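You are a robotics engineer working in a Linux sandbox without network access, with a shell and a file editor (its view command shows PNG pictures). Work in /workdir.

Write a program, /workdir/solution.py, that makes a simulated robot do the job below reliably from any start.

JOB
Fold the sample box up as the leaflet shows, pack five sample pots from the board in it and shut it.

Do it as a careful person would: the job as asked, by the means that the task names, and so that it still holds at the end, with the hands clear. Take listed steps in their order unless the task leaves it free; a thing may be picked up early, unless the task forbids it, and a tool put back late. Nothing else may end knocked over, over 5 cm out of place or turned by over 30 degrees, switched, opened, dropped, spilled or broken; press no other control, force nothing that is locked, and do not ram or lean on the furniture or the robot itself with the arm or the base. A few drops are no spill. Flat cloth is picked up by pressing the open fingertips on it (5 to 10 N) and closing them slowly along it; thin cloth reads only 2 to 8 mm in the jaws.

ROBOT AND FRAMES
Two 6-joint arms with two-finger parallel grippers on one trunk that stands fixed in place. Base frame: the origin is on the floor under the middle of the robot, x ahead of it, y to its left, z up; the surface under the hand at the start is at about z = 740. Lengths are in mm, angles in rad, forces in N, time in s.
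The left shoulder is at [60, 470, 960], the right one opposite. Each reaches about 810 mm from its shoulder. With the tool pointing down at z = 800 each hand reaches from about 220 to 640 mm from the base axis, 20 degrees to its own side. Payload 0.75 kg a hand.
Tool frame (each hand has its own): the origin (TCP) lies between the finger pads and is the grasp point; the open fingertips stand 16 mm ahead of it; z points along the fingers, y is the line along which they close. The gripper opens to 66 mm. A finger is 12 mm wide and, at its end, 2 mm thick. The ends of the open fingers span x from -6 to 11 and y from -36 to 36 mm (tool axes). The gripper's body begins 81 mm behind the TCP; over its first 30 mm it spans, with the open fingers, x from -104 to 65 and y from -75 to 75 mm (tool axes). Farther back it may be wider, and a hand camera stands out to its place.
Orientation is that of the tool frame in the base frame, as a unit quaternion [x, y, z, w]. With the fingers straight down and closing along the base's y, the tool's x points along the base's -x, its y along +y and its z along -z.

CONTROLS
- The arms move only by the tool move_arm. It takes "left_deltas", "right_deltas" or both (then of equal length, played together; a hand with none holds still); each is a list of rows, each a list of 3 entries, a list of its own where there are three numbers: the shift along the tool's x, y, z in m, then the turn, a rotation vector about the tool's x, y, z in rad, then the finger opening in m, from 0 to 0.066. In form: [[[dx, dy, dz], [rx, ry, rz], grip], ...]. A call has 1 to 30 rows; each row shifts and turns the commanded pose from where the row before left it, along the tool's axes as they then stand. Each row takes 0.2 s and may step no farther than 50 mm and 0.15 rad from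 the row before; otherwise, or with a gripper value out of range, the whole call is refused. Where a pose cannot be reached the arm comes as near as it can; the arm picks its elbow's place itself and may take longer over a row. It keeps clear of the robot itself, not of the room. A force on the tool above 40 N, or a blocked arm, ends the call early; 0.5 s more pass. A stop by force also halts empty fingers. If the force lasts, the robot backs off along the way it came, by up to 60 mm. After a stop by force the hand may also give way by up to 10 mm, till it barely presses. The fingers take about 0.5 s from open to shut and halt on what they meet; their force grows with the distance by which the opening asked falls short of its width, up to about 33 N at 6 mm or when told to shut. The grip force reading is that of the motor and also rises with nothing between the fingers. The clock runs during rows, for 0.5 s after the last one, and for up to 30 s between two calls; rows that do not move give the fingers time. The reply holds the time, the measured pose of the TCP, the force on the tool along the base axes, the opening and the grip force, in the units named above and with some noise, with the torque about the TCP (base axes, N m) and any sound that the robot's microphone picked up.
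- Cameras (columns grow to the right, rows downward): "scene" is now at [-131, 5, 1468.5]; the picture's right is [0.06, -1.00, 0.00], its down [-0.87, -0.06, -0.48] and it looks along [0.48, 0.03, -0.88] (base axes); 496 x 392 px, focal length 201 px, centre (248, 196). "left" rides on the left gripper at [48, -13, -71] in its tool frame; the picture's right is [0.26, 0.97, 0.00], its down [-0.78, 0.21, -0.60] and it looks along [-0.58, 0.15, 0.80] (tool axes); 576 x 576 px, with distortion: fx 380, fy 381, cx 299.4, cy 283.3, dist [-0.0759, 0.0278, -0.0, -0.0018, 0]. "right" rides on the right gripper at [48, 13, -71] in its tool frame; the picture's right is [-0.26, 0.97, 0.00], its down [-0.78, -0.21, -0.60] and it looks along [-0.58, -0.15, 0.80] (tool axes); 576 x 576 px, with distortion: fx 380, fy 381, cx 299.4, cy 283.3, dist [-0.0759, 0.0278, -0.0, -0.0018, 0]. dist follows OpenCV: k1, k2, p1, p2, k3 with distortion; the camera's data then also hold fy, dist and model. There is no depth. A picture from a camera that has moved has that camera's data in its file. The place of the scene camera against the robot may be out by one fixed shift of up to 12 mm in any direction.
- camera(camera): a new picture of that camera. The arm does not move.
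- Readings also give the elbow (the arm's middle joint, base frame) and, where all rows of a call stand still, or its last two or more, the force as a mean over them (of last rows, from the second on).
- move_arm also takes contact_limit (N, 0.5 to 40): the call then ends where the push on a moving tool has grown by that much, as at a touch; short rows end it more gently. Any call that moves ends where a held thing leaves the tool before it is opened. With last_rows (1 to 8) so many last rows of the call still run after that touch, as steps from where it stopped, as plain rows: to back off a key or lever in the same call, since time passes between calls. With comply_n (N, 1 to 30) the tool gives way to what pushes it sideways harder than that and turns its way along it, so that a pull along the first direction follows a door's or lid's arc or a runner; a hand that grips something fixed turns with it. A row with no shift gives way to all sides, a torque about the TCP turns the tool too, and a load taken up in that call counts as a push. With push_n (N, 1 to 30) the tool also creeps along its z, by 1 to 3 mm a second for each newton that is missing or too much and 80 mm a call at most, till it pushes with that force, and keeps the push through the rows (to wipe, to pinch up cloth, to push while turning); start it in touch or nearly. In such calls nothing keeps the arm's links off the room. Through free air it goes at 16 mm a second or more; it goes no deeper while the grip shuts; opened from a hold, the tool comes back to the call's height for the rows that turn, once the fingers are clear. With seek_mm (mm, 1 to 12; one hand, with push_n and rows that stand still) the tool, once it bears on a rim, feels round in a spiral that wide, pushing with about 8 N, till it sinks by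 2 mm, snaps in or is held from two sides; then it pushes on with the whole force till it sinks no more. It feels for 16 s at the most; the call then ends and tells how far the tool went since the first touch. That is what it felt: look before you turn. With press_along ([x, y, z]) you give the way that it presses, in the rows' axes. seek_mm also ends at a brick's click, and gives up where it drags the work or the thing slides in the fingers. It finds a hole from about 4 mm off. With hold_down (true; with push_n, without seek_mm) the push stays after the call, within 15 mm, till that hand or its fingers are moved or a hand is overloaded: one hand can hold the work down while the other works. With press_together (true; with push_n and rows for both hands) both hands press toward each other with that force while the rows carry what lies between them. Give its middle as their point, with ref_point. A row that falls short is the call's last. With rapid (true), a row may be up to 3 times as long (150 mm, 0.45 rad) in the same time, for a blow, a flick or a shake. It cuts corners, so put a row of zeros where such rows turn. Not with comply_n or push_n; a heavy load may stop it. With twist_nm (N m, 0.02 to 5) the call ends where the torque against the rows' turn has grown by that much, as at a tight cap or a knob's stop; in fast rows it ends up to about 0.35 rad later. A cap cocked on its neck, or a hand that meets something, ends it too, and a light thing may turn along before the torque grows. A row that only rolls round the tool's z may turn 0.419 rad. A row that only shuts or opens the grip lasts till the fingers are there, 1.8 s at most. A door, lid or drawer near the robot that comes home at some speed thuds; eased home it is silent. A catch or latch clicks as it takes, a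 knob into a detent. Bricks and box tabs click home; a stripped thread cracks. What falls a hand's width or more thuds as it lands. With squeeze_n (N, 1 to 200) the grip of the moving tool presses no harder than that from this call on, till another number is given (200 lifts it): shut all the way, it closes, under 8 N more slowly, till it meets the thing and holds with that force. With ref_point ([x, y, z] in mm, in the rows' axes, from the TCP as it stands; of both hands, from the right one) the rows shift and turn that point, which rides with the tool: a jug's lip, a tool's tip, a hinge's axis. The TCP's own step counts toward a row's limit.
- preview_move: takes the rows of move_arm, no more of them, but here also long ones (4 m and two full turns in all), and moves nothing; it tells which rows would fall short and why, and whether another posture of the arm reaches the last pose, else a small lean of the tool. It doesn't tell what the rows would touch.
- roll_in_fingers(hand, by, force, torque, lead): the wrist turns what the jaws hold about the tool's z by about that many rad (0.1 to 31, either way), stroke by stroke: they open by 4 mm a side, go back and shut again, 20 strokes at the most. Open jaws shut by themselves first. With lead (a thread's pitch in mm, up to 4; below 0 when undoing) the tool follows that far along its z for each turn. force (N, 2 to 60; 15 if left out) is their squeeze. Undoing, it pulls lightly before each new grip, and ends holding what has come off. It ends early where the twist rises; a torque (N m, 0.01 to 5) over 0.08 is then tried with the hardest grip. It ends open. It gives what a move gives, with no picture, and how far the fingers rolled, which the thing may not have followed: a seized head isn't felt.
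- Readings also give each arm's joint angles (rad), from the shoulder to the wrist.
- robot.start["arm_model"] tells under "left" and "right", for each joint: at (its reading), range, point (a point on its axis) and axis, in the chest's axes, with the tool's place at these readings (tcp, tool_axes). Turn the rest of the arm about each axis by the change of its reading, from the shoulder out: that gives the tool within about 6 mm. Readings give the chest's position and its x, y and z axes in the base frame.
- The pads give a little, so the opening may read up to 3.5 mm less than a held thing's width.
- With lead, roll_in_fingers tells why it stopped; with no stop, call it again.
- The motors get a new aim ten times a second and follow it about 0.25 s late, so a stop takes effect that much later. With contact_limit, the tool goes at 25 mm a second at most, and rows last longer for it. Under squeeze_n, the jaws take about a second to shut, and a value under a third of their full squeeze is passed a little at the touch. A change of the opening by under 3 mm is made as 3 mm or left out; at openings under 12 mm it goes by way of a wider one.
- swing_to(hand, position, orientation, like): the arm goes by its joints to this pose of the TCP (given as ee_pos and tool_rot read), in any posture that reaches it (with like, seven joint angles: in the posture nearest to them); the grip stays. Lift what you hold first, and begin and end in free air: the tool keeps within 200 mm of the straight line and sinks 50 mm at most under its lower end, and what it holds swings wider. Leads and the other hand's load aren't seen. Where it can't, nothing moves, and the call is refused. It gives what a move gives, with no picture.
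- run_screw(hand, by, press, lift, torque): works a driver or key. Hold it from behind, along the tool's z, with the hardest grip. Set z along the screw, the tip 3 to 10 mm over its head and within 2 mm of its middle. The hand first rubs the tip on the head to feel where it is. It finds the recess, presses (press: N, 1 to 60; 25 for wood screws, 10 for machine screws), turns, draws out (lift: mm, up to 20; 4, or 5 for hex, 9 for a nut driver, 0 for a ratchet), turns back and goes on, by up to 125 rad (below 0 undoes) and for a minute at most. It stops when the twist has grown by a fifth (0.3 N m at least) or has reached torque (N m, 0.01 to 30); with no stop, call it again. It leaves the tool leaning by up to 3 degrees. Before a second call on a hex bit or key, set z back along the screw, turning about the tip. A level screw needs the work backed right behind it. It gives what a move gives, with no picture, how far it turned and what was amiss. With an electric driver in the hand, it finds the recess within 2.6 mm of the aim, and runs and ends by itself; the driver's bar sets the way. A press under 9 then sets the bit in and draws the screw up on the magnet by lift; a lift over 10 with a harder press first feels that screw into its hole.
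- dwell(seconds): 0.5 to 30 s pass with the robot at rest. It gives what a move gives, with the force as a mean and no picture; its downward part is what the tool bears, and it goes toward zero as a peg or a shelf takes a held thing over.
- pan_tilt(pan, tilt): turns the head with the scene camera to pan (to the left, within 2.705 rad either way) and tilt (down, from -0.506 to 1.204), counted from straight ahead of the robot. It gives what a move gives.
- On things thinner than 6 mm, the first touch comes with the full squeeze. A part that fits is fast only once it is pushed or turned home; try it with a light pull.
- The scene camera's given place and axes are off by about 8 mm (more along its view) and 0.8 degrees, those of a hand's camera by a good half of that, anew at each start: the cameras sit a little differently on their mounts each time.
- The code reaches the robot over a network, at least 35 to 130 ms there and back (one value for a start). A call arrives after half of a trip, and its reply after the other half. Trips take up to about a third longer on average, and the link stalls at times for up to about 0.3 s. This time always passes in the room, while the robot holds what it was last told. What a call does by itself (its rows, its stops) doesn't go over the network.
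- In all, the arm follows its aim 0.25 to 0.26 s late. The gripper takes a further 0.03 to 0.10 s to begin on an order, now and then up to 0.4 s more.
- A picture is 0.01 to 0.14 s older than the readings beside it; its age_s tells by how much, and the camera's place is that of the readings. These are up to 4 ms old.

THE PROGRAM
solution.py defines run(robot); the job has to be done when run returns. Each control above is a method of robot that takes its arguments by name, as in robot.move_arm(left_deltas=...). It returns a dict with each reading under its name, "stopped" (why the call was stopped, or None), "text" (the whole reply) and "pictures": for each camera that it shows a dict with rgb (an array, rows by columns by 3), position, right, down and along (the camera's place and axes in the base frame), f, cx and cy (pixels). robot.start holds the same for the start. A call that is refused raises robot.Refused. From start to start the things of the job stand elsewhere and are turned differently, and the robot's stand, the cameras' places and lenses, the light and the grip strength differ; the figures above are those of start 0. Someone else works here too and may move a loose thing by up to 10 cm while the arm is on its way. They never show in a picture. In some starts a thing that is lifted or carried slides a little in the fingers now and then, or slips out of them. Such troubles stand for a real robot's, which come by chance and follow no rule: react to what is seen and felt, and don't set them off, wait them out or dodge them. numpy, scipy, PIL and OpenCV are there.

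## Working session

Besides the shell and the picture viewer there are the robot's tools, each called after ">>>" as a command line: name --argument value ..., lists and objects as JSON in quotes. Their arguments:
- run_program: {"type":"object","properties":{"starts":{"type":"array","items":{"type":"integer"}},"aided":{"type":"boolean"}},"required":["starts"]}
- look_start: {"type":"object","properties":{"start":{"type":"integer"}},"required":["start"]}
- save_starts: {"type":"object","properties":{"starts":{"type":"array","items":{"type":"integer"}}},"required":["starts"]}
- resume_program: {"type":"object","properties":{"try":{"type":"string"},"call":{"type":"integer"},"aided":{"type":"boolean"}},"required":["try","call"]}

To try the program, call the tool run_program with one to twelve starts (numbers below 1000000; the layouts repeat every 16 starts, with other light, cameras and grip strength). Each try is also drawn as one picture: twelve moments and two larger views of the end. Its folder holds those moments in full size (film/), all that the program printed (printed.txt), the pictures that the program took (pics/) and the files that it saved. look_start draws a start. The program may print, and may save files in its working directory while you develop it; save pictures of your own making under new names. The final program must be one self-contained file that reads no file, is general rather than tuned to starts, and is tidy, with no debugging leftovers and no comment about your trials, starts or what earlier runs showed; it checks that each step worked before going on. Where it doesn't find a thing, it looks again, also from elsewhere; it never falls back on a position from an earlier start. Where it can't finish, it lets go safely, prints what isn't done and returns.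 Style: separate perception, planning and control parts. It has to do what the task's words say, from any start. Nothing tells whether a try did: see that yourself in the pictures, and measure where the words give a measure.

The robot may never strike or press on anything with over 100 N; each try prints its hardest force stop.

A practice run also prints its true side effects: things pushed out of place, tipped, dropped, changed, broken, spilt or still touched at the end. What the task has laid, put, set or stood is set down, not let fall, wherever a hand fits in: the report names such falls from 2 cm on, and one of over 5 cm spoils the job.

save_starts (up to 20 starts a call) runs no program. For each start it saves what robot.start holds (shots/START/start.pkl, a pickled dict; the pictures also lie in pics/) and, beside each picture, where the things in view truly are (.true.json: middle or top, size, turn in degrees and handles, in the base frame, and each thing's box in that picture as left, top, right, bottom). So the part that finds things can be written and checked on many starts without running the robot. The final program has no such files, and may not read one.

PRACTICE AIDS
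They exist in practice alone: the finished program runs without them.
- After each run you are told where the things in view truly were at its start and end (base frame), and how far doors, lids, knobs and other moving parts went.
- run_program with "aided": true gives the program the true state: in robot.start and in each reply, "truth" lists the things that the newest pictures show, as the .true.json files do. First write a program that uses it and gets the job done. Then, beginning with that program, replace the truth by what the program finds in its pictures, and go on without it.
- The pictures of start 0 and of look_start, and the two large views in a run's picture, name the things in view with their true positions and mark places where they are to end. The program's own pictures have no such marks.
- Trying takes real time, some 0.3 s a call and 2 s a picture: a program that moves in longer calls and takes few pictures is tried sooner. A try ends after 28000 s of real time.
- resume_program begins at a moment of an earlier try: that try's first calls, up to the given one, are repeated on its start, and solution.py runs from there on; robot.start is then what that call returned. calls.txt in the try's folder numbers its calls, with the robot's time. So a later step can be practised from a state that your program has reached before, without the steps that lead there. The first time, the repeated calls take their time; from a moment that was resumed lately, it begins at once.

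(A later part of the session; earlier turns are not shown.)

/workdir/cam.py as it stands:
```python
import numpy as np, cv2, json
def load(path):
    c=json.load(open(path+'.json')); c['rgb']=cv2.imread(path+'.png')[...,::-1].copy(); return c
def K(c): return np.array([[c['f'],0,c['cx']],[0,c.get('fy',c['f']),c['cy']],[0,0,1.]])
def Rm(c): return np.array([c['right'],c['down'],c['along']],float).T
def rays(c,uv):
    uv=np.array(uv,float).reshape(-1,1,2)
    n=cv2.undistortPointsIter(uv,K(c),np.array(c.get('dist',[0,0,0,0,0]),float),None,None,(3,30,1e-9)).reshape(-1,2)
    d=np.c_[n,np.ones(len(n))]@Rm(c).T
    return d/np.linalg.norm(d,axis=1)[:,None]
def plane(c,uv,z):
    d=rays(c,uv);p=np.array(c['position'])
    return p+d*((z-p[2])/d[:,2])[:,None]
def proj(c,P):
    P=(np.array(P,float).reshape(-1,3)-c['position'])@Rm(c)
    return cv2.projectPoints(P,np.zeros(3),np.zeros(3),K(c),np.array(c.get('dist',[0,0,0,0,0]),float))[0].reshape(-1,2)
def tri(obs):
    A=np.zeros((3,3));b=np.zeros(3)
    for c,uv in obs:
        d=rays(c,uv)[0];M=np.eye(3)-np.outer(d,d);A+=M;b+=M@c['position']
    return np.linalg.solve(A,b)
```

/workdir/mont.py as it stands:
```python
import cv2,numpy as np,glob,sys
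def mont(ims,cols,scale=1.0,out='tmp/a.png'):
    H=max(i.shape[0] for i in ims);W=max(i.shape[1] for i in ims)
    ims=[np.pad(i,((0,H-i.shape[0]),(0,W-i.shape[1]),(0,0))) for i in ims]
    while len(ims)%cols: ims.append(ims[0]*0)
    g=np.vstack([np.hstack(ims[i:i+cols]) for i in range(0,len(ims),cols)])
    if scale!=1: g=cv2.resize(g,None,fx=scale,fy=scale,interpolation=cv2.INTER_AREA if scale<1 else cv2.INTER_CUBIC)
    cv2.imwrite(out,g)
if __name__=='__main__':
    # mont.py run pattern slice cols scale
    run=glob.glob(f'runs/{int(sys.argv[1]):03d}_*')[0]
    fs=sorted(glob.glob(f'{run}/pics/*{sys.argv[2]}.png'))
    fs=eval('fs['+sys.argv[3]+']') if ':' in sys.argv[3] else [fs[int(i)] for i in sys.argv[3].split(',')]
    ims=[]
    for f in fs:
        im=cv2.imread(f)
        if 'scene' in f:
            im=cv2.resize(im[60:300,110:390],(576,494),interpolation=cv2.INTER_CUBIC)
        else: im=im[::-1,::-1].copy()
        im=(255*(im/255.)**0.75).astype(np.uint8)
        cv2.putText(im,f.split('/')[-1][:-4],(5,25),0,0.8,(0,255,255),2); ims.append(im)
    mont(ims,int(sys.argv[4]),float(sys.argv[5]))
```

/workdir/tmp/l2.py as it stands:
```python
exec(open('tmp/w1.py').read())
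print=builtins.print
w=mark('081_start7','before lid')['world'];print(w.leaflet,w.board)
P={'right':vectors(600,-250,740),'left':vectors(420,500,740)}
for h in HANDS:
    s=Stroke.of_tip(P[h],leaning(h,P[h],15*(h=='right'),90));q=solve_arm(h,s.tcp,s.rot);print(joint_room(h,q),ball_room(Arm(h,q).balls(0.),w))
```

```bash
cd /workdir && sed -n 470,940p src/c_plan.py
```

```text
    The wall has to stand before the wings come down on the ears. So the lid is bent from low down, and a lid that is
    creased already is not touched till the wall stands."""
    ways, walls, bent = [], ramp(40, 90, 5), (0, 33, 85)
    if creased:
        points, tilts = polyline([(0, 150, 38), (0, 100, 38), (0, 75.5, 42), (0, 75.5, 55), bent], 5), 42
        gaps = np.clip((82 - points[:, 1]) / cosd(tilts), 8, FULL_GAP)
    else:
        rising = np.r_[vectors(0, [235, 225, 210], [100, 102, 105]), PANELS['back wall'].frame.out(on_flap(170, walls))]
        sliding, bending = ramp(rising[-1], (0, 75.5, 87), 14), ramp((0, 75.5, 87), bent, 5)
        points = np.r_[rising, sliding, bending]
        tilts = np.interp(range(len(points)), len(rising) - 1 + np.array([0, len(sliding)]), [20, 42])
        gaps = np.interp(range(len(points)), [0, len(rising) - 1], [20, FULL_GAP])
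    behind = vectors(0, [79, 76, 74, 73.5], 40)
    _, across, up = (lid_top(28, 54) - behind).T
    for flip, lean in itertools.product((1, -1), LID_LEANS):
        sweep = Stroke.of_tip(points, hand_rot(90, tilts, lean, flip), gaps, -flip)
        stop = Stroke.of_tip(behind, hand_rot(90, np.degrees(np.arctan2(up, -across)), lean, flip),
                             np.hypot(across, up), flip)
        strokes = {'descend': sweep[[0] * 5].shifted(vectors(0, 0, np.linspace(100, 0, 5))), 'sweep': sweep + stop,
                   'leave': stop.onward(12 * Y, 4) + stop.shifted(12 * Y).onward(70 * Z, 18)}
        ways.append(Way(strokes, (), ({}, {'back wall': 90}, SHUT), cost=abs(lean) / 5, leading=LID,
                        partners=tuck_ways()))
    return tuple(ways)


SHUT = dict.fromkeys(LID, 90.0)
LID_OPEN = [{'back wall': wall, 'lid': lid, 'lid flap': 62.0}
            for wall, lid in ((41.0, 2.0), (51.0, 24.0), (51.0, 48.0))]
BACK_PEAK, SOFT_LEVER, LID_LEANS = 96.0, 540.0, (0, -15, 15, -28, 28)
HOLD_SPOTS = {'rear of base': grid(np.arange(-48, 49, 12), [22, 35, 48], [CARD]),
              'middle of base': grid(np.arange(-60, 61, 15), [-22, -8, 6, 20], [CARD]),
              'wall top': grid([-80, -40, 0, 40, 80], [-70.5], [52.4])}
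HOLD_LEANS, HOLD_ROLLS = (0, 15, 25, 30, 35, 40, 45), np.arange(-180, 180, 30)


def hold_spots(way):
    return np.concatenate([spots for name, spots in HOLD_SPOTS.items() if name in way.held_on])


def plan_hold(hand, world, way, others):
    """The best pose in which a hand can press the box on the table while the other hand takes its way, and its room."""
    spots = hold_spots(way)
    spot, lean, roll = grid(np.arange(len(spots)), HOLD_LEANS, HOLD_ROLLS).T
    spots = spots[spot.astype(int)]
    points = world.box.frame.out(spots)
    poses = Stroke.of_tip(points, leaning(hand, points, lean, roll))
    joints = solve_arm(hand, poses.tcp, poses.rot)
    spare = np.minimum(joint_room(joints), AMPLE)
    cost = lean / 8 + np.linalg.norm(spots, axis=1) / 40 + np.abs(joints[:, 5])
    order, best, least = np.argsort(cost - spare), (None, -np.inf), -np.inf
    order = order[spare[order] >= 0]
    for left in np.split(order, np.arange(120, len(order), 120)):
        for stage in (*way.stages, None):
            left = left[(spare[left] >= 0) & (spare[left] - cost[left] > least)]
            if len(left):
                balls = Arm(hand, joints[left]).balls(0.0)
                room = (room_between(balls, others) if stage is None
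                        else ball_room(balls, world.bent(stage), way.held_on))
                spare[left] = np.minimum(spare[left], room)
        for number in left[spare[left] >= 0]:
            if spare[number] - cost[number] > least:
                best, least = (poses[int(number)], spare[number]), spare[number] - cost[number] + 1
    return best


def rim_room(world, stages):
    """The mm that the moving panels have to spare from the other things while they pass through these stages."""
    rim = np.concatenate([world.box.bent(stage).rim(25, stage) for stage in stages])
    rim = rim[rim[:, 2] > TABLE_Z + 2 * CARD]
    return min(solid.distance(rim).min() for solid in world.fixtures()) - BODY_MARGIN if len(rim) else np.inf


def bracing_room(hand, places):
    """What an arm is worth as a stop for the box at these places: it gives way most readily by turning at its base."""
    x, y = (SHOULDER[hand][:2] - places[..., :2]).T
    lever = x * cosd(places[..., 2]) + y * sind(places[..., 2])
    return np.maximum(AMPLE * (1 - (lever / SOFT_LEVER) ** 2), 1)


def partner_room(plan, world, others):
    """The mm that the hand with this plan has to spare, from the other arm as well."""
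    if plan is None:
        return -np.inf
    path = plan.way.outline.placed(world.box.frame)
    balls = Arm(plan.hand, solve_arm(plan.hand, path.tcp, path.rot)).balls(path.gap)
    return min(plan.merit + plan.way.cost, room_between(balls, others).min() + HAND_MARGIN / 2,
               bracing_room(plan.hand, world.box.place))


def choose(ways, world, enough=np.inf, hands=HANDS):
    """The best plan that these ways offer where the box now is, or the first with enough room, or None."""
    ranked, box_room = [], rim_room(world, ways[0].stages)
    for way, hand in itertools.product(ways, hands) if box_room >= 0 else ():
        path = way.outline.placed(world.box.frame)
        joints = solve_arm(hand, path.tcp, path.rot)
        off_table = TABLE.distance(path.tip[path.tip[:, 2] < TABLE_Z + 5])
        spare = min(joint_room(joints).min(), box_room, AMPLE, *-3 * off_table)
        if spare >= 0 and np.abs(np.diff(joints, axis=0)).max() < np.pi:
            ranked.append((spare - way.cost, spare, way, hand, joints))
    best, partners = None, {}
    for merit, spare, way, hand, joints in sorted(ranked, key=lambda entry: -entry[0]):
        if best and (best.merit >= merit or best.merit + best.way.cost >= enough):
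            break
        balls, hold = Arm(hand, joints).balls(way.outline.gap), None
        spare = min(spare, *(ball_room(balls, world.bent(stage), way.touching, way.leading).min()
                             for stage in way.stages))
        if way.held_on and spare >= 0:
            hold, hold_room = plan_hold(OTHER[hand], world, way, balls)
            spare = min(spare, hold_room)
        if way.partners and spare >= 0:
            if hand not in partners:
                partners[hand] = choose(way.partners, world, enough, [OTHER[hand]])
            spare = min(spare, partner_room(partners[hand], world, Arm(hand, joints[-5]).balls(FULL_GAP)))
        if spare >= 0 and (not best or spare - way.cost > best.merit):
            best = Plan(way, hand, spare - way.cost, hold, partners.get(hand))
    return best


# ======================================================================================================================
# Planning: where the box has to stand for a step, and how it gets there
# ======================================================================================================================

MAP_CORNER, MAP_CELL, MAP_SIZE, MAP_HEIGHTS = np.array([-150.0, -700.0]), 5.0, np.array([250, 350]), (2, 40, 130)
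YAW_TO_MM, PASSING_ROOM, GOOD_ROOM, HOLDER_REACH, FAR_AWAY = 3.0, 14.0, 8.0, 680.0, (5000, 0, 0)
FLOOR_RANGE, BALANCE_POINT, FOOTING = ((280, 720), (-220, 600)), np.array([0, 70, 2]), 20.0
REACH_RADII, REACH_YAWS = np.arange(100, 900, 20.0), np.arange(-180, 181, 7.5)


def thinned(points, spacing):
    """One low and one high point, at most, of each square of this size."""
    points = vectors(*points[:, :2].T, np.take(MAP_HEIGHTS, points[:, 2] > 20))
    return points[np.unique(np.round(points / spacing), axis=0, return_index=True)[1]]


def laid_out(points, places):
    """For each of many places of the box, the x and y on the table of these points of it."""
    return points[:, :2] @ np.swapaxes(turn(2, places[:, 2])[:, :2, :2], 1, 2) + places[:, None, :2]


def place_gaps(places, place):
    """How far each of the places is from one place, with turns counted as mm."""
    return np.hypot(np.linalg.norm(places[:, :2] - place[:2], axis=1), YAW_TO_MM * wrap(places[:, 2] - place[2]))


class Floor:
    """Where on the table the box has room and can be held, and the shortest ways to there.

    It keeps to places that it can leave again once both side walls stand."""

    def __init__(self, world):
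        cells = MAP_CORNER + MAP_CELL * grid(*map(np.arange, MAP_SIZE))
        layers = [np.min([solid.distance(vectors(*cells.T, TABLE_Z + height)) for solid in world.fixtures()], axis=0)
                  for height in MAP_HEIGHTS]
        self.map = np.array([layer - MAP_CELL * distance_transform_edt(layer < 0)
                             for layer in np.reshape(layers, (-1, *MAP_SIZE))])
        here, may_turn = world.box.place, bool(grip_ways(world.box)[0][0].touching)
        self.step = 15.0 if may_turn else 6.0
        axes = [now + self.step * np.arange(min(0, np.ceil((low - now) / self.step)),
                                            max(0, (high - now) // self.step) + 1)
                for now, (low, high) in zip(here, FLOOR_RANGE)]
        axes.append(here[2] + np.arange(0, 360 if may_turn else 1, self.step / YAW_TO_MM))
        self.places, self.shape = grid(*axes), list(map(len, axes))
        self.start = int(np.argmin(np.linalg.norm(self.places - here, axis=1)))
        rim = world.box.frame.into(world.box.rim(20))
        walls = world.box.frame.into(world.box.bent(ROLLED).rim(20, SIDES if may_turn else ()))
        walls = walls[walls[:, 1] < PANELS['back wall'].crease[1]]
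        room, overhang = self.survey(thinned(np.r_[rim, walls], 14), self.places)
        self.room = np.minimum(room, -self.survey(BALANCE_POINT[None], self.places)[1] - FOOTING)
        self.grip = np.max([self.grip_room(ways) for ways in grip_ways(world.box)], axis=0)
        self.toll = (1 + np.maximum(PASSING_ROOM - self.room, 0) / 2 + np.maximum(30 - self.room, 0) / 30
                     + np.maximum(overhang, 0) / 100 + np.maximum(GOOD_ROOM - self.grip, 0))
        self.explore()

    def grip_room(self, ways):
        """For each place, a guess at the room for a hand that holds the box in one of these ways."""
        body = ways[0].outline.tip[-1] * (1, 1, 0) + vectors(*grid((-60, 0, 60), (-45, 45)).T, MAP_HEIGHTS[2])
        return np.minimum(reach_at(ways, self.places), self.survey(body, self.places)[0] - 20)

    def work_room(self, box, way, places):
        """For each place, a guess at the room that the raised panels and the hand leave in a step."""
        rim = box.frame.into(np.concatenate([box.bent(stage).rim(25, stage) for stage in way.stages]))
        wrists = way.outline.tcp - 90 * way.outline.rot[..., 2]
        return np.minimum(self.survey(thinned(rim[rim[:, 2] > 20], 20), places)[0] - BODY_MARGIN,
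                          self.survey(thinned(wrists, 30), places)[0] - 35)

    def survey(self, rim, places):
        """For each place, the mm from points of the box to the other things, and how far they overhang the table."""
        rooms, overhangs, layers = [], [], np.searchsorted(MAP_HEIGHTS, rim[:, 2])
        for some in np.array_split(places, len(places) // 4000 + 1):
            points = laid_out(rim, some)
            cells = np.clip(np.round((points - MAP_CORNER) / MAP_CELL).astype(int), 0, MAP_SIZE - 1)
            rooms.append(self.map[layers, cells[..., 0], cells[..., 1]].min(-1, initial=99))
            overhangs.append((np.abs(points - TABLE.frame.origin[:2]) - TABLE.half[:2]).max((1, 2), initial=-99))
        return np.concatenate(rooms), np.concatenate(overhangs)

    def explore(self):
        """Finds the ways. Where the box has too little room now, it may go only where it gets more."""
        leeway = place_gaps(self.places, self.places[self.start]) / 25 - 3
        free = np.all([room >= np.minimum(room[self.start] + leeway, 2) for room in (self.room, self.grip)], axis=0)
        nodes = np.arange(len(free)).reshape(self.shape)
        pairs = [(nodes[1:], nodes[:-1], 1), (nodes[:, 1:], nodes[:, :-1], 1), (nodes[1:, 1:], nodes[:-1, :-1], 1.4),
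                 (nodes[1:, :-1], nodes[:-1, 1:], 1.4), (nodes, np.roll(nodes, 1, axis=2), 1)]
        one, other, length = (np.concatenate([np.broadcast_to(pair[i], pair[0].shape).ravel() for pair in pairs])
                              for i in range(3))
        kept, tolls = free[one] & free[other], self.step * length * (self.toll[one] + self.toll[other]) / 2
        links = coo_matrix((tolls[kept], (one[kept], other[kept])), (len(free),) * 2)
        self.lengths, self.before = dijkstra(links, directed=False, indices=self.start, return_predecessors=True)

    def shun(self, place):
        self.toll += 40 * np.exp(-(place_gaps(self.places, place) / 40) ** 2)
        self.explore()

    def path_to(self, node):
        """Places from where the box is to one of the places, in as few straight legs as cost no more than that way."""
        nodes = [node]
        while nodes[0] != self.start:
            nodes.insert(0, self.before[nodes[0]])
        corners, scale = self.places[nodes], np.array([1, 1, YAW_TO_MM])
        corners[:, 2] = np.unwrap(corners[:, 2], period=360)
        path, first, tolls = [corners[:1]], 0, self.toll.reshape(self.shape)
        while first < len(nodes) - 1:
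            for last in range(len(nodes) - 1, first, -1):
                leg = ramp(corners[first] * scale, corners[last] * scale, 12) / scale
                cells = (leg - self.places[0]) * scale / self.step
                passed = map_coordinates(tolls, cells.T, order=1, mode='grid-wrap')
                allowed = self.toll[nodes[first + 1:last + 1]]
                if passed.max() <= allowed.max() + 0.5 and (passed - 1).sum() <= (allowed - 1).sum() + 2:
                    break
            path.append(leg)
            first = last
        return np.concatenate(path)


@functools.cache
def reach_table(ways):
    """The room that an arm has in the best of these ways, by distance and yaw of the box as seen from its shoulder."""
    places = grid(SHOULDER['left'][0] + REACH_RADII, SHOULDER['left'][1:2], REACH_YAWS)
    rots, origins = turn(2, places[:, 2:]), vectors(places[:, :1], places[:, 1:2], TABLE_Z)
    best = np.full(len(places), -40.0)
    for way in sorted(ways, key=lambda way: way.cost):
        marks, chosen = np.c_[way.outline.tcp, 200 * way.outline.rot.reshape(-1, 9)], [0]
        for _ in range(6):
            chosen.append(np.argmax(cdist(marks, marks[chosen]).min(-1)))
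        poses, open_ = way.outline[sorted(chosen)], best < AMPLE - way.cost
        joints = solve_arm('left', rotate(rots[open_], poses.tcp) + origins[open_], rots[open_] @ poses.rot)
        spare = np.where(np.ptp(joints[..., 3:], axis=1).max(-1) < 3.6, joint_room(joints).min(-1), -40)
        best[open_] = np.maximum(best[open_], np.minimum(spare, 2 * AMPLE) - way.cost)
    return best.reshape(len(REACH_RADII), -1)


def reach_at(ways, places, hands=HANDS):
    """A quick guess at the merit of the best plan for each of many places of the box."""
    best = np.full(len(places), -np.inf)
    for hand in hands:
        x, y = (places[:, :2] - SHOULDER[hand][:2]).T
        at = [(np.hypot(x, y) - REACH_RADII[0]) / np.diff(REACH_RADII)[0],
              (wrap(places[:, 2] - np.degrees(np.arctan2(y, x))) - REACH_YAWS[0]) / np.diff(REACH_YAWS)[0]]
        merit = map_coordinates(reach_table(ways), at, order=1, mode='nearest')
        if ways[0].held_on:
            spots = laid_out(hold_spots(ways[0]), places)
            merit = np.minimum(merit, HOLDER_REACH - np.linalg.norm(spots - SHOULDER[OTHER[hand]][:2], axis=-1).min(-1))
        if ways[0].partners:
            partner_merit = reach_at(ways[0].partners, places, [OTHER[hand]])
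            merit = np.min([merit, partner_merit, bracing_room(OTHER[hand], places)], axis=0)
        best = np.maximum(best, merit)
    return best


def best_station(floor, world, agenda, tries=60):
    """The place from which most of the coming steps can be done. The agenda lists groups of steps in their order."""
    def worth(merits):
        total, onward, merits = 0.0, True, iter(merits)
        for group in agenda:
            group = np.array([next(merits) for _ in group])
            total = total + onward * (np.clip(group / GOOD_ROOM, 0, 1) * (1 + np.clip(group, 0, AMPLE) / 100)).sum(0)
            onward = onward & (group >= GOOD_ROOM).all(0)
        return total

    steps, nodes = sum(agenda, []), np.flatnonzero(np.isfinite(floor.lengths))
    places = floor.places[nodes]
    tolls = floor.lengths[nodes] / 1500 + sum(np.maximum(1 - room[nodes] / PASSING_ROOM, 0)
                                              for room in (floor.room, floor.grip))
    guesses, stages = [], itertools.accumulate((step.result for step in steps), Box.bent, initial=world.box)
    for step, box in zip(steps, stages):
        guesses.append(np.minimum(reach_at(step.ways(box), places), floor.work_room(box, step.ways(box)[0], places)))
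    guesses = np.array(guesses)
    hopes, best, best_worth = np.where(worth(guesses) > 0, worth(guesses) - tolls, -np.inf), None, -np.inf
    for attempt in range(tries):
        at = np.argmax(hopes)
        if hopes[at] <= best_worth + attempt / tries:
            break
        merits, there = np.full(len(steps), -1.0), world.at(places[at])
        for number, step in enumerate(steps):
            hoped = np.r_[merits[:number], guesses[number:, at]]
            if worth(hoped) > worth(np.r_[merits[:number], -1, hoped[number + 1:]]):
                plan = choose(step.ways(there.box), there, AMPLE - 5)
                merits[number] = max(plan.merit, 0.5) if plan else -1
            there = there.bent(step.result)
        if worth(merits) > 0 and worth(merits) - tolls[at] > best_worth:
            best, best_worth = nodes[at], worth(merits) - tolls[at]
        gaps = place_gaps(places, places[at])
        hopes -= (hopes[at] - worth(merits) + tolls[at]) * np.exp(-(gaps / 70) ** 2)
        hopes[gaps < 25] = -np.inf
    return best


def plan_slide(world, path, spent=()):
    """The hold with which the box can be moved farthest along a path, and the part of the path that it allows."""
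    best, rots = (1, np.inf, None), turn(2, path[:, 2])
    for way, hand in itertools.product(sum(grip_ways(world.box), ()), HANDS):
        cost, held = way.cost + AMPLE * spent.count(way), way.strokes['hold'][-1].placed(way.frame)
        joints = solve_arm(hand, rotate(rots, held.tcp) + vectors(*path[:, :2].T, TABLE_Z), rots @ held.rot)
        spare = np.where(np.abs(np.diff(joints, axis=0, prepend=joints[:1])).max(-1) < 0.6, joint_room(joints), -1)
        if spare[:2].min() < 0 or not choose([way], world.at(path[0]), hands=[hand]):
            continue
        spare = np.minimum(spare, ball_room(Arm(hand, joints).balls(34.0), world.at(FAR_AWAY)))
        for count in range(np.argmax(np.r_[spare, -1] < 0), 1, -1):
            merit = min(spare[:count].min(), AMPLE) - cost
            if (count, merit) > best[:2] and choose([way], world.at(path[count - 1]), hands=[hand]):
                best = (count, merit, Plan(way, hand, merit))
    return best[2], path[:best[0]]


def plan_station(world, agenda, snags=()):
    """A path to the best place for the coming steps, along which the box can be held all the way; or None."""
    floor = Floor(world)
    for snag in snags:
        floor.shun(snag)
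    for _ in range(5):
        node = best_station(floor, world, agenda)
        if node is None:
            break
        path = rest = floor.path_to(node)
        while len(rest) > 1 and (count := len(plan_slide(world, rest)[1])) > 1:
            rest = rest[count - 1:]
        if len(rest) == 1:
            return path
        floor.shun(rest[:3][-1])
    return None


@dataclass
class Step:
    """A step of the job: the panels that it moves, the angles at which it leaves them, and the least that will do."""
    name: str
    kind: str
    panels: tuple
    result: dict
    least: dict

    def ways(self, box):
        for_panel = {'flap': flap_ways, 'ear': ear_ways, 'wall': wall_ways}
        if self.kind in for_panel:
            return for_panel[self.kind](self.panels[0])
        if self.kind == 'back':
            return back_ways(*(4 * round(box.angles[name] / 4) for name in self.panels))
        if self.kind == 'lid':
            return lid_ways(box.angles['back wall'] + box.angles['lid'] > 78)
        return {'front': front_ways, 'pots': pack_ways}[self.kind]()

    def doubts(self):
        """For each panel that has to be looked for if the step goes wrong, the most that its angle can then be."""
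        return {name: min(self.result[name] + 45, 112) for name in self.panels if self.kind != 'lid'}

    def guesses(self):
        """The shapes of the box to choose from if the step goes wrong. A lid that is not tucked in springs open."""
        return (*LID_OPEN, SHUT) if self.kind == 'lid' else ({},)

    def holds(self, box):
        return all(box.angles[name] >= least for name, least in self.least.items())


def flap_step(name, angle):
    return Step(name, 'flap', (name,), {name: angle}, {name: angle - 15})


FOLDING = [[flap_step(name, 86.0) for name in SIDES],
           [Step(name, 'ear', (name,), {name: 85.0, PANELS[name].parent: 80.0}, {name: 76})
            for name in PANELS if 'ear' in name],
           [Step(f'{name} upright', 'wall', (name,), {name: 85.0}, {name: 78}) for name in SIDES],
           [Step('front wall', 'front', ('front wall', 'inner wall'), ROLLED, dict.fromkeys(FRONT[:3], 78))],
           [flap_step('left lid wing', 100.0), flap_step('right lid wing', 100.0), flap_step('lid flap', 66.0)],
           [Step('back wall', 'back', ('back wall', 'lid'), {'back wall': 41.0, 'lid': 2.0}, {'back wall': 30})]]
PACKING = [[Step('pots', 'pots', (), {}, {})]]
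CLOSING = [[Step('lid', 'lid', ('back wall', 'lid', 'lid flap'), SHUT, {'back wall': 80, 'lid': 80})]]


# ======================================================================================================================
# Planning: the pots
# ======================================================================================================================

POT_SPOTS = np.array([(-52, 27), (52, 27), (0, 0), (-52, -27), (52, -27)], float)
GRIP_HEADINGS, GRIP_LEANS = np.arange(-180, 180, 15.0), np.array([0.0, -12, 12, -24, 24, -34, 34])
GRIP_HEIGHT, HOVER, NEAR, RELEASE_GAP = 18.0, 80.0, 26.0, 49.0


@dataclass
class Carry:
    """A hand, the feet of a pot before and after it is carried, and the poses of the hand as seen from each."""
    hand: str
    start: np.ndarray
    goal: np.ndarray
    pick: Stroke
    place: Stroke
    merit: float


def pot_grips(gap):
    headings, leans = grid(GRIP_HEADINGS, GRIP_LEANS).T
    return Stroke.of_pads(GRIP_HEIGHT * Z, hand_rot(headings, 0, leans), gap)


@functools.cache
def pack_ways():
    """Ways for one hand to come over the corner spots, which tell whether the box can be packed where it stands."""
    corners = vectors(*POT_SPOTS[POT_SPOTS.any(-1)].T, CARD + GRIP_HEIGHT + HOVER / 2)
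    return tuple(Way({'over': Stroke.of_pads(corners, hand_rot(heading, 0, lean), RELEASE_GAP)}, cost=abs(lean) / 4)
                 for heading, lean in itertools.product(range(0, 360, 45), LEANS[:3]))


def rate_grips(hand, foot, gap, world):
    """The merit of each grip on a pot that stands here, by heading and lean."""
    grips = pot_grips(gap).shifted(foot)
    joints = solve_arm(hand, grips.tcp + np.linspace(0, HOVER, 3)[:, None, None] * Z, grips.rot)
    spare = np.where(np.ptp(joints, axis=0).max(-1) < 1, joint_room(joints).min(0), -1)
    reached = spare >= 0
    if reached.any():
        spare[reached] = np.minimum(spare[reached], ball_room(Arm(hand, joints[:, reached]).balls(gap), world).min(0))
    merit = np.where(spare >= 0, np.minimum(spare, AMPLE) - np.abs(joints[0, :, 5]), -np.inf)
    return merit.reshape(len(GRIP_HEADINGS), -1) - np.abs(GRIP_LEANS) / 4


def plan_carry(hand, world, start, goal):
    """The pot keeps upright if the hand leans alike at both ends."""
    world = world.without(start)
    picks, places = rate_grips(hand, start, FULL_GAP, world), rate_grips(hand, goal, RELEASE_GAP, world)
    merits = np.minimum(picks.max(0), places.max(0))
    lean = int(np.argmax(merits))
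    pick, place = (int(np.argmax(rated[:, lean])) * len(GRIP_LEANS) + lean for rated in (picks, places))
    return Carry(hand, start, goal, pot_grips(FULL_GAP)[pick], pot_grips(RELEASE_GAP)[place], merits[lean])


def plan_packing(world):
    """The next carry: of a pot into the box, or else to a free place where the arm nearer to the box can take it."""
    def distance(hand, point):
        return np.linalg.norm(point[:2] - SHOULDER[hand][:2])

    free = [world.box.frame.out([*spot, CARD]) for spot in POT_SPOTS
            if all(np.linalg.norm(spot - taken) > 2 * POT_RADIUS + 3 for taken in world.packed)]
    near, far = sorted(HANDS, key=lambda hand: distance(hand, world.box.frame.origin))
    pots, fallback = sorted(world.pots, key=lambda pot: distance(near, pot)), []
    for hand, pot in itertools.product((near, far), pots):
        for goal in sorted(free, key=lambda goal: -distance(OTHER[hand], goal)):
            fallback.append(plan_carry(hand, world, pot, goal))
            if fallback[-1].merit >= GOOD_ROOM:
                return fallback[-1]
    solids = [*world.things()[1:], *world.box.solids().values()]
    stops = [world.foot(x, y) for x, y in grid(np.arange(270, 600, 25.0), np.arange(-200, 250, 25.0))]
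    stops = [stop for stop in stops if min(solid.distance(stop + 10 * Z) for solid in solids) > 2.6 * POT_RADIUS
             and np.ptp([world.foot(*stop[:2] + 1.3 * POT_RADIUS * way)[2] for way in grid((-1, 1), (-1, 1))]) == 0]
    for stop in sorted(stops, key=lambda stop: max(distance(hand, stop) for hand in HANDS))[:12] if pots else ():
        onward = max((plan_carry(near, world, stop, goal).merit for goal in free), default=-np.inf)
        relay = plan_carry(far, world, pots[0], stop)
        fallback.append(replace(relay, merit=min(relay.merit, onward)))
        if fallback[-1].merit >= GOOD_ROOM:
            break
    best = max(fallback, key=lambda carry: carry.merit, default=None)
    return best if best and np.isfinite(best.merit) else None
```

```bash
cd /workdir && ls runs/121_start134/pics | head -20; ls tmp/*.png pics | head -40; cat dev/h.py; cat dev/full.py; cat dev/l2.py; cat dev/l5.py; cat tmp/tr.sh
```

```text
000_left.json
000_left.png
000_right.json
000_right.png
000_scene.json
000_scene.png
007_scene.json
007_scene.png
011_left.json
011_left.png
015_left.json
015_left.png
019_left.json
019_left.png
023_left.json
023_left.png
031_right.json
031_right.png
035_right.json
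035_right.png
tmp/a.png
tmp/b.png
tmp/l0.png
tmp/s0.png
tmp/scenes0.png
tmp/scenes1.png

pics:


# ---- development harness ----
import pickle,glob,io,time,os,traceback
np.set_printoptions(precision=1,suppress=True,linewidth=220)
G=globals()
import builtins,sys
OUT=[]
def print(*a,**k):
    OUT.append(' '.join(map(str,a)))
    if LOUD: builtins.print(*a,**k)
LOUD=False
def fail():
    t=traceback.format_exc(limit=-3);OUT.append(t);builtins.print(' | '.join(l.strip() for l in t.split('\n') if l.strip().startswith(('File','<','T','V','I','K','A','N')))[-400:])
class Pk(pickle.Pickler):
    def persistent_id(s,o):
        if isinstance(o,type) and G.get(o.__name__) is o and o.__module__==Trouble.__module__: return o.__name__
        if isinstance(o,Spy): return 'ROBOT'
class Up(pickle.Unpickler):
    robot=None
    def persistent_load(s,n): return s.robot if n=='ROBOT' else G[n]
def dumps(o): f=io.BytesIO();Pk(f).dump(o);return f.getvalue()
def loads(b,robot=None): u=Up(io.BytesIO(b));u.robot=robot;return u.load()
def ab(k): return ''.join(w[0] for w in k.split()).upper() if k!='lid' else 'LID'
class Spy:
    def __init__(s,robot):
        s.r,s.Refused,s.start,s.truth,s.n=robot,robot.Refused,robot.start,{},0;s.log=[];s.take(robot.start)
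    def take(s,r):
        pots=[t for t in r.get('truth') or [] if t['name']=='sample pot' and 'centre' in t]
        if pots: s.truth['pots']=pots
        for t in r.get('truth') or []: s.truth[t['name'].replace('sample box ','')]=t
        s.time=r.get('time',getattr(s,'time',0));s.last=r
    def __getattr__(s,k):
        f=getattr(s.r,k)
        def g(**kw):
            r=f(**kw);s.n+=1;s.take(r)
            s.log.append(f"{s.n} {k} "+' '.join(f"{h[0]} {np.round(r[h+'_ee_pos'],1)} F{np.round(r[h+'_ft_force'])} g{r[h+'_finger_gap']}" for h in HANDS if h+'_deltas' in kw)+f" {len(kw.get('left_deltas',kw.get('right_deltas',[])))}")
            if r.get('stopped') and 'left the tool' not in r['stopped']: print('\n'.join('      '+l for l in s.log[-3:]))
            if r.get('stopped'): print('   STOP',s.n,k,r['stopped'][:90])
            snd=[l for l in r.get('text','').split('\n') if re.search('click|sound|hear|thud|crack|microph',l)]
            if snd: print('   SOUND',s.n,snd,[k for k in r if re.search('sound|hear|mic',k)])
            if 'short' in r.get('text',''): print('   SHORT',s.n,[l for l in r['text'].split('\n') if 'short' in l][0][:160])
            return r
        return g
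    def box(s):
        t=s.truth['sample box'];return Box(*t['centre'][:2],t['yaw'],{n:s.truth.get(n,{}).get('now',0.) for n in list(PANELS)[1:]})
LAST={}
def show(b):
    ch={k:a for k,a in b.angles.items() if abs(a-LAST.get(k,0))>1.5};LAST.update(ch)
    return f"{b.x:.0f},{b.y:.0f},{b.yaw:.0f} "+' '.join(f'{ab(k)}:{a:.0f}' for k,a in ch.items())
class Dev(Job):
    snags=[];cheat=False;quiet=False;film=();false_alarm=False
    def __init__(s,robot,prev=None):
        s.spy=Spy(robot);s.marks={};s.looks=[];s.stage=None;s.extra={}
        if not robot.start.get('time',1)>0: Job.__init__(s,s.spy)
        else:
            for f in sorted(glob.glob('/workdir/runs/*/marks.pkl'))[::-1]:
                s.marks=pickle.load(open(f,'rb'))
                if any(abs(v[0]-robot.start['time'])<.35 for v in s.marks.values()): print(f);break
            else: raise Trouble('no mark')
            s.stage=min(list(s.marks)[::-1],key=lambda k:abs(s.marks[k][0]-robot.start['time']));t,s.spy.n,b=s.marks[s.stage]
            print('resume',s.stage,t,robot.start['time']);st,T=loads(b,s.spy);s.__dict__.update(st);s.spy.truth={**T,**s.spy.truth}
            s.marks={k:v for k,v in s.marks.items() if v[0]<=t}
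    def state(s): return {k:v for k,v in s.__dict__.items() if k not in('spy','marks','looks','stage')}
    def mark(s,name):
        while name in s.marks: name+="'"
        r=s.rig.reading;s.rig.reading={k:v for k,v in r.items() if k!='pictures'}
        s.marks[name]=(s.spy.time,s.spy.n,dumps((s.state(),s.spy.truth)));s.rig.reading=r
        print(f'== {name} call {s.spy.n} t {s.spy.time:.0f}',show(s.spy.box()) if 'sample box' in s.spy.truth else '')
    def do(s,name,f,*a):
        if name in s.marks: return
        f(*a);s.mark(name)
    def note(s,tag,*v):
        if not s.quiet: print('  ',tag,*[x if isinstance(x,str) else np.round(x,1) for x in v],'|',show(s.spy.box()) if 'sample box' in s.spy.truth else '')
    def tip(s,tag,hand,side=0):
        F=s.spy.box().frame;p=s.rig.pose(hand,side);s.note(f'{tag} {hand[0]}',F.into(p.tip[0]),s.rig.force(hand)@F.rot,s.rig.gap(hand))
    def trace(s,tag,hand,stroke,parts=1,**kw):
        for rows in np.array_split(np.arange(len(stroke)),parts):
            part=stroke[rows];s.rig.move(hand,part,**kw);F=s.world.box.frame
            s.note(tag,F.into(part.tip[-1]).round(),'err',(s.rig.locate(hand,part)-part.tip[-1])@F.rot,'F',(s.rig.force(hand)@F.rot).round(),s.rig.gap(hand))
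            if s.film: s.spy.camera(camera=hand);print('      ',' '.join(f'{ab(k)} {s.spy.box().frame.into(s.spy.truth[k]["centre"]).round()}' for k in s.film))
    def sight(s,view,box,reach=0,sweep=0,in_doubt=(),held=()):
        aided='sample box' in s.spy.truth
        if view is not getattr(Dev,'lastview',None): Dev.lastview=view;s.looks.append(dumps(dict(n=s.spy.n,world=s.world,reach=reach,in_doubt=in_doubt,truth=s.spy.box() if aided else None,views=[packview(view)])))
        b,share=Job.sight(s,view,box,reach,sweep,in_doubt,held)
        if aided:
            t=s.spy.box();d=b.place-t.place;d[2]=wrap(d[2])
            print('   fit',s.spy.n,view.camera[0],reach,f'{share:.2f}',d,' '.join(f'{ab(k)}:{a-t.angles[k]:+.0f}' for k,a in b.angles.items() if abs(a-t.angles[k])>6))
        else: print('   fit',s.spy.n,view.camera[0],reach,f'{share:.2f}',b.place)
        return b,share
    def mark_before(s,plan,step):
        print('  plan',step.name,plan.hand,round(plan.merit),plan.way.cost);s.mark('before '+step.name)
    def carry(s,plan):
        print('  carry',plan.hand,plan.start.round(),plan.goal.round(),round(plan.merit),'lean',np.degrees(np.arccos(-plan.pick.rot[0,2,2])).round())
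        Job.carry(s,plan);s.mark('pot')
    def work(s):
        if s.world is None: s.survey();s.mark('survey')
        s.fold(FOLDING,PACKING+CLOSING)
        if 'pots' not in s.done: s.pack()
        s.fold(CLOSING)
    def save(s):
        open('out.txt','w').write('\n'.join(OUT)+'\n');open('log.txt','w').write('\n'.join(s.spy.log));pickle.dump(s.marks,open('marks.pkl','wb'));pickle.dump(s.looks,open('looks.pkl','wb'))
def packview(v):
    d=dict(v.__dict__);d['tones']=cv2.imencode('.jpg',np.clip(np.exp(v.tones)-10,0,255).round().astype(np.uint8),[1,97,cv2.IMWRITE_JPEG_SAMPLING_FACTOR,cv2.IMWRITE_JPEG_SAMPLING_FACTOR_444])[1];d['blind']=np.packbits(v.blind);return d
def unpackview(d):
    v=View.__new__(View);v.__dict__.update(d);v.tones=np.log(cv2.imdecode(d['tones'],1).astype(np.float32)+10);v.blind=np.unpackbits(d['blind'])[:v.tones[...,0].size].reshape(v.tones.shape[:2])>0;return v
MOST_TROUBLES=12
def run(robot):
    j=Dev(robot);t=time.time()
    try: j.work();j.stand_clear()
    except Exception: fail()
    finally:
        builtins.print(len(j.done),'done',j.troubles,'troubles',j.left_undone()[:1],f'{time.time()-t:.0f}s');j.save()
MOST_TROUBLES=2
def run(robot):
    j=Dev(robot);j.troubles=0
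    try: j.fold(CLOSING);j.stand_clear()
    except Exception: fail()
    finally: j.save()
MOST_TROUBLES=4
_FW=tuple(replace(w,cost=w.cost-7) for w in front_ways() if w.cost>7)
def front_ways(): return _FW
def run(robot):
    j=Dev(robot);j.troubles=0
    try: j.fold(FOLDING[:4]);j.stand_clear()
    except Exception: fail()
    finally: j.save()
for d in runs/$1_*; do echo "# $d"; awk '/^== before/{s=$3" "$4" "$5} /^== (pot|survey)/{s=$2} /STOP/&&!/left the tool/{print "   "substr($0,4,22) substr($0,index($0,"row"),8) substr($0,index($0,"limit at"),14)} /TROUBLE/&&!/was stopped/{print "  ["s"]"substr($0,11,110)} /TROUBLE.*was stopped/{print "  ["s"]"} /found [0-9]|BOARD/{print substr($0,1,100)}' $d/out.txt | uniq -c | sed 's/^ *1 //'; done
```

View /workdir/runs/121_start134/film.png

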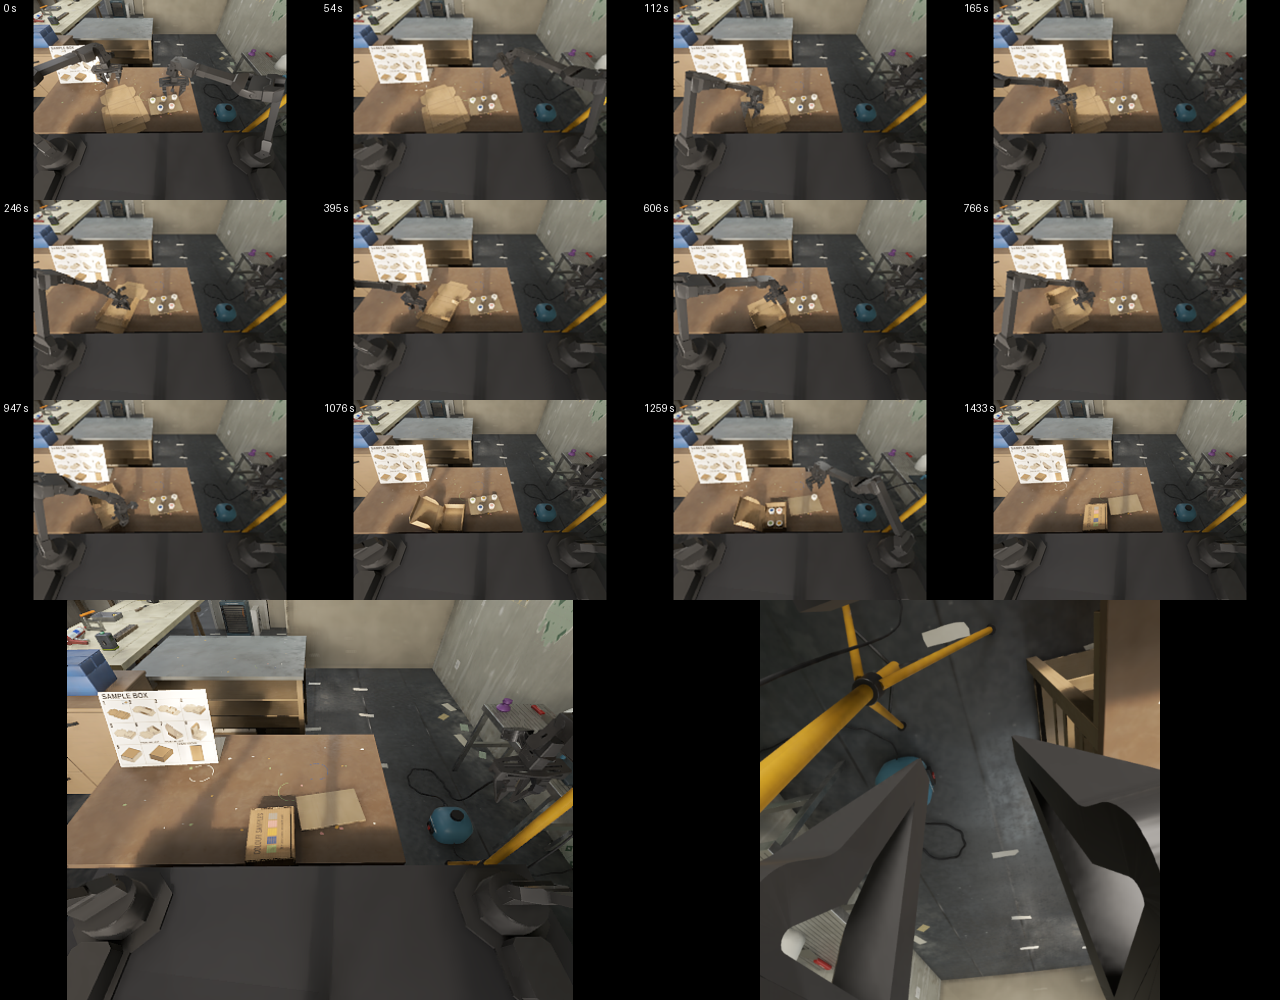

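```bash
cd /workdir && cat tmp/lf.py; echo ----; cat tmp/lf2.py; ls -la tmp/*.png; ls dev; ls runs | head -30
```

```text
import sys;sys.path.insert(0,'.');sys.path.insert(0,'dev')
from lay import *
import cam as C,pickle
from mont import mont
ims=[]
for s in range(16):
    S=pickle.load(open(f'shots/{s}/start.pkl','rb'));c=S['pictures']['scene']
    X,Y=np.meshgrid(np.arange(950,100,-3.),np.arange(800,-400,-3.),indexing='ij')
    uv=C.proj(c,np.c_[X.ravel(),Y.ravel(),np.full(X.size,740.)]).reshape(*X.shape,2).astype(np.float32)
    im=cv2.remap(c['rgb'][...,::-1].copy(),uv[...,0],uv[...,1],cv2.INTER_CUBIC)
    for x in range(200,950,100): cv2.line(im,(0,(950-x)//3),(6,(950-x)//3),(0,255,255));cv2.putText(im,str(x//100),(8,(950-x)//3+4),0,.35,(0,255,255))
    for x in range(200,950,100):
        for y in range(-300,800,100): cv2.circle(im,((800-y)//3,(950-x)//3),1,(0,0,255) if y else (255,0,0),-1)
    cv2.putText(im,str(s),(360,20),0,.7,(0,255,255),2);ims.append(im)
mont(ims,4)
----
import sys;sys.path.insert(0,'.');sys.path.insert(0,'tmp')
from S import *
import pickle,glob,cam as C
from mont import mont
ims=[]
for s,(x,y,yaw) in {0:(708,427,-76),2:(566,495,-96),11:(562,531,-85)}.items():
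    L=pickle.load(open(glob.glob(f'runs/02[45]_start{s}/log.pkl')[0],'rb'));c=L[0]['picture'];F=Frame.flat(x,y,yaw,740)
    im=cv2.resize(c['rgb'][...,::-1],None,fx=4,fy=4,interpolation=cv2.INTER_CUBIC)
    for poly in ([(210,-96.5,0),(-210,-96.5,0),(-210,96.5,0),(210,96.5,0)],[(210,-96.5,0),(-210,-96.5,0),(-210,20,265),(210,20,265)]):
        uv=C.proj(c,F.out(poly));cv2.polylines(im,[((uv+.5)*4).astype(np.int32)],True,(0,0,255),1)
    ims.append(im[400:1100,:800])
mont(ims,3,.8)
-rw-r--r-- 1 agent agent 2303447 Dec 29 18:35 tmp/a.png
-rw-r--r-- 1 agent agent 1237393 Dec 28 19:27 tmp/b.png
-rw-r--r-- 1 agent agent 1158904 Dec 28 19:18 tmp/l0.png
-rw-r--r-- 1 agent agent 1727281 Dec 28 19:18 tmp/s0.png
-rw-r--r-- 1 agent agent 2369001 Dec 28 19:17 tmp/scenes0.png
-rw-r--r-- 1 agent agent 2424999 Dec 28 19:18 tmp/scenes1.png
ab.py
collect.py
e1.py
e10.py
e2.py
e3.py
e4.py
e5.py
e6.py
e7.py
e8.py
e9.py
full.py
h.py
l1.py
l2.py
l3.py
l4.py
l5.py
lib0.py
lib1.py
x1.py
x10.py
x11.py
x12.py
x13.py
x14.py
x15.py
x16.py
x2.py
x3.py
x4.py
x5.py
x6.py
x7.py
x8.py
x9.py
002_start0
003_start0
004_start11
005_start11
006_start11
007_start11
008_start11
009_start11
010_start11
011_start10
012_start11
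013_start11
014_start11
015_start11
016_start11
017_start11
018_start11
019_start11
020_start11
021_start11
022_start11
023_start11
024_start0
024_start1
024_start2
025_start10
025_start11
025_start12
025_start13
025_start14
```

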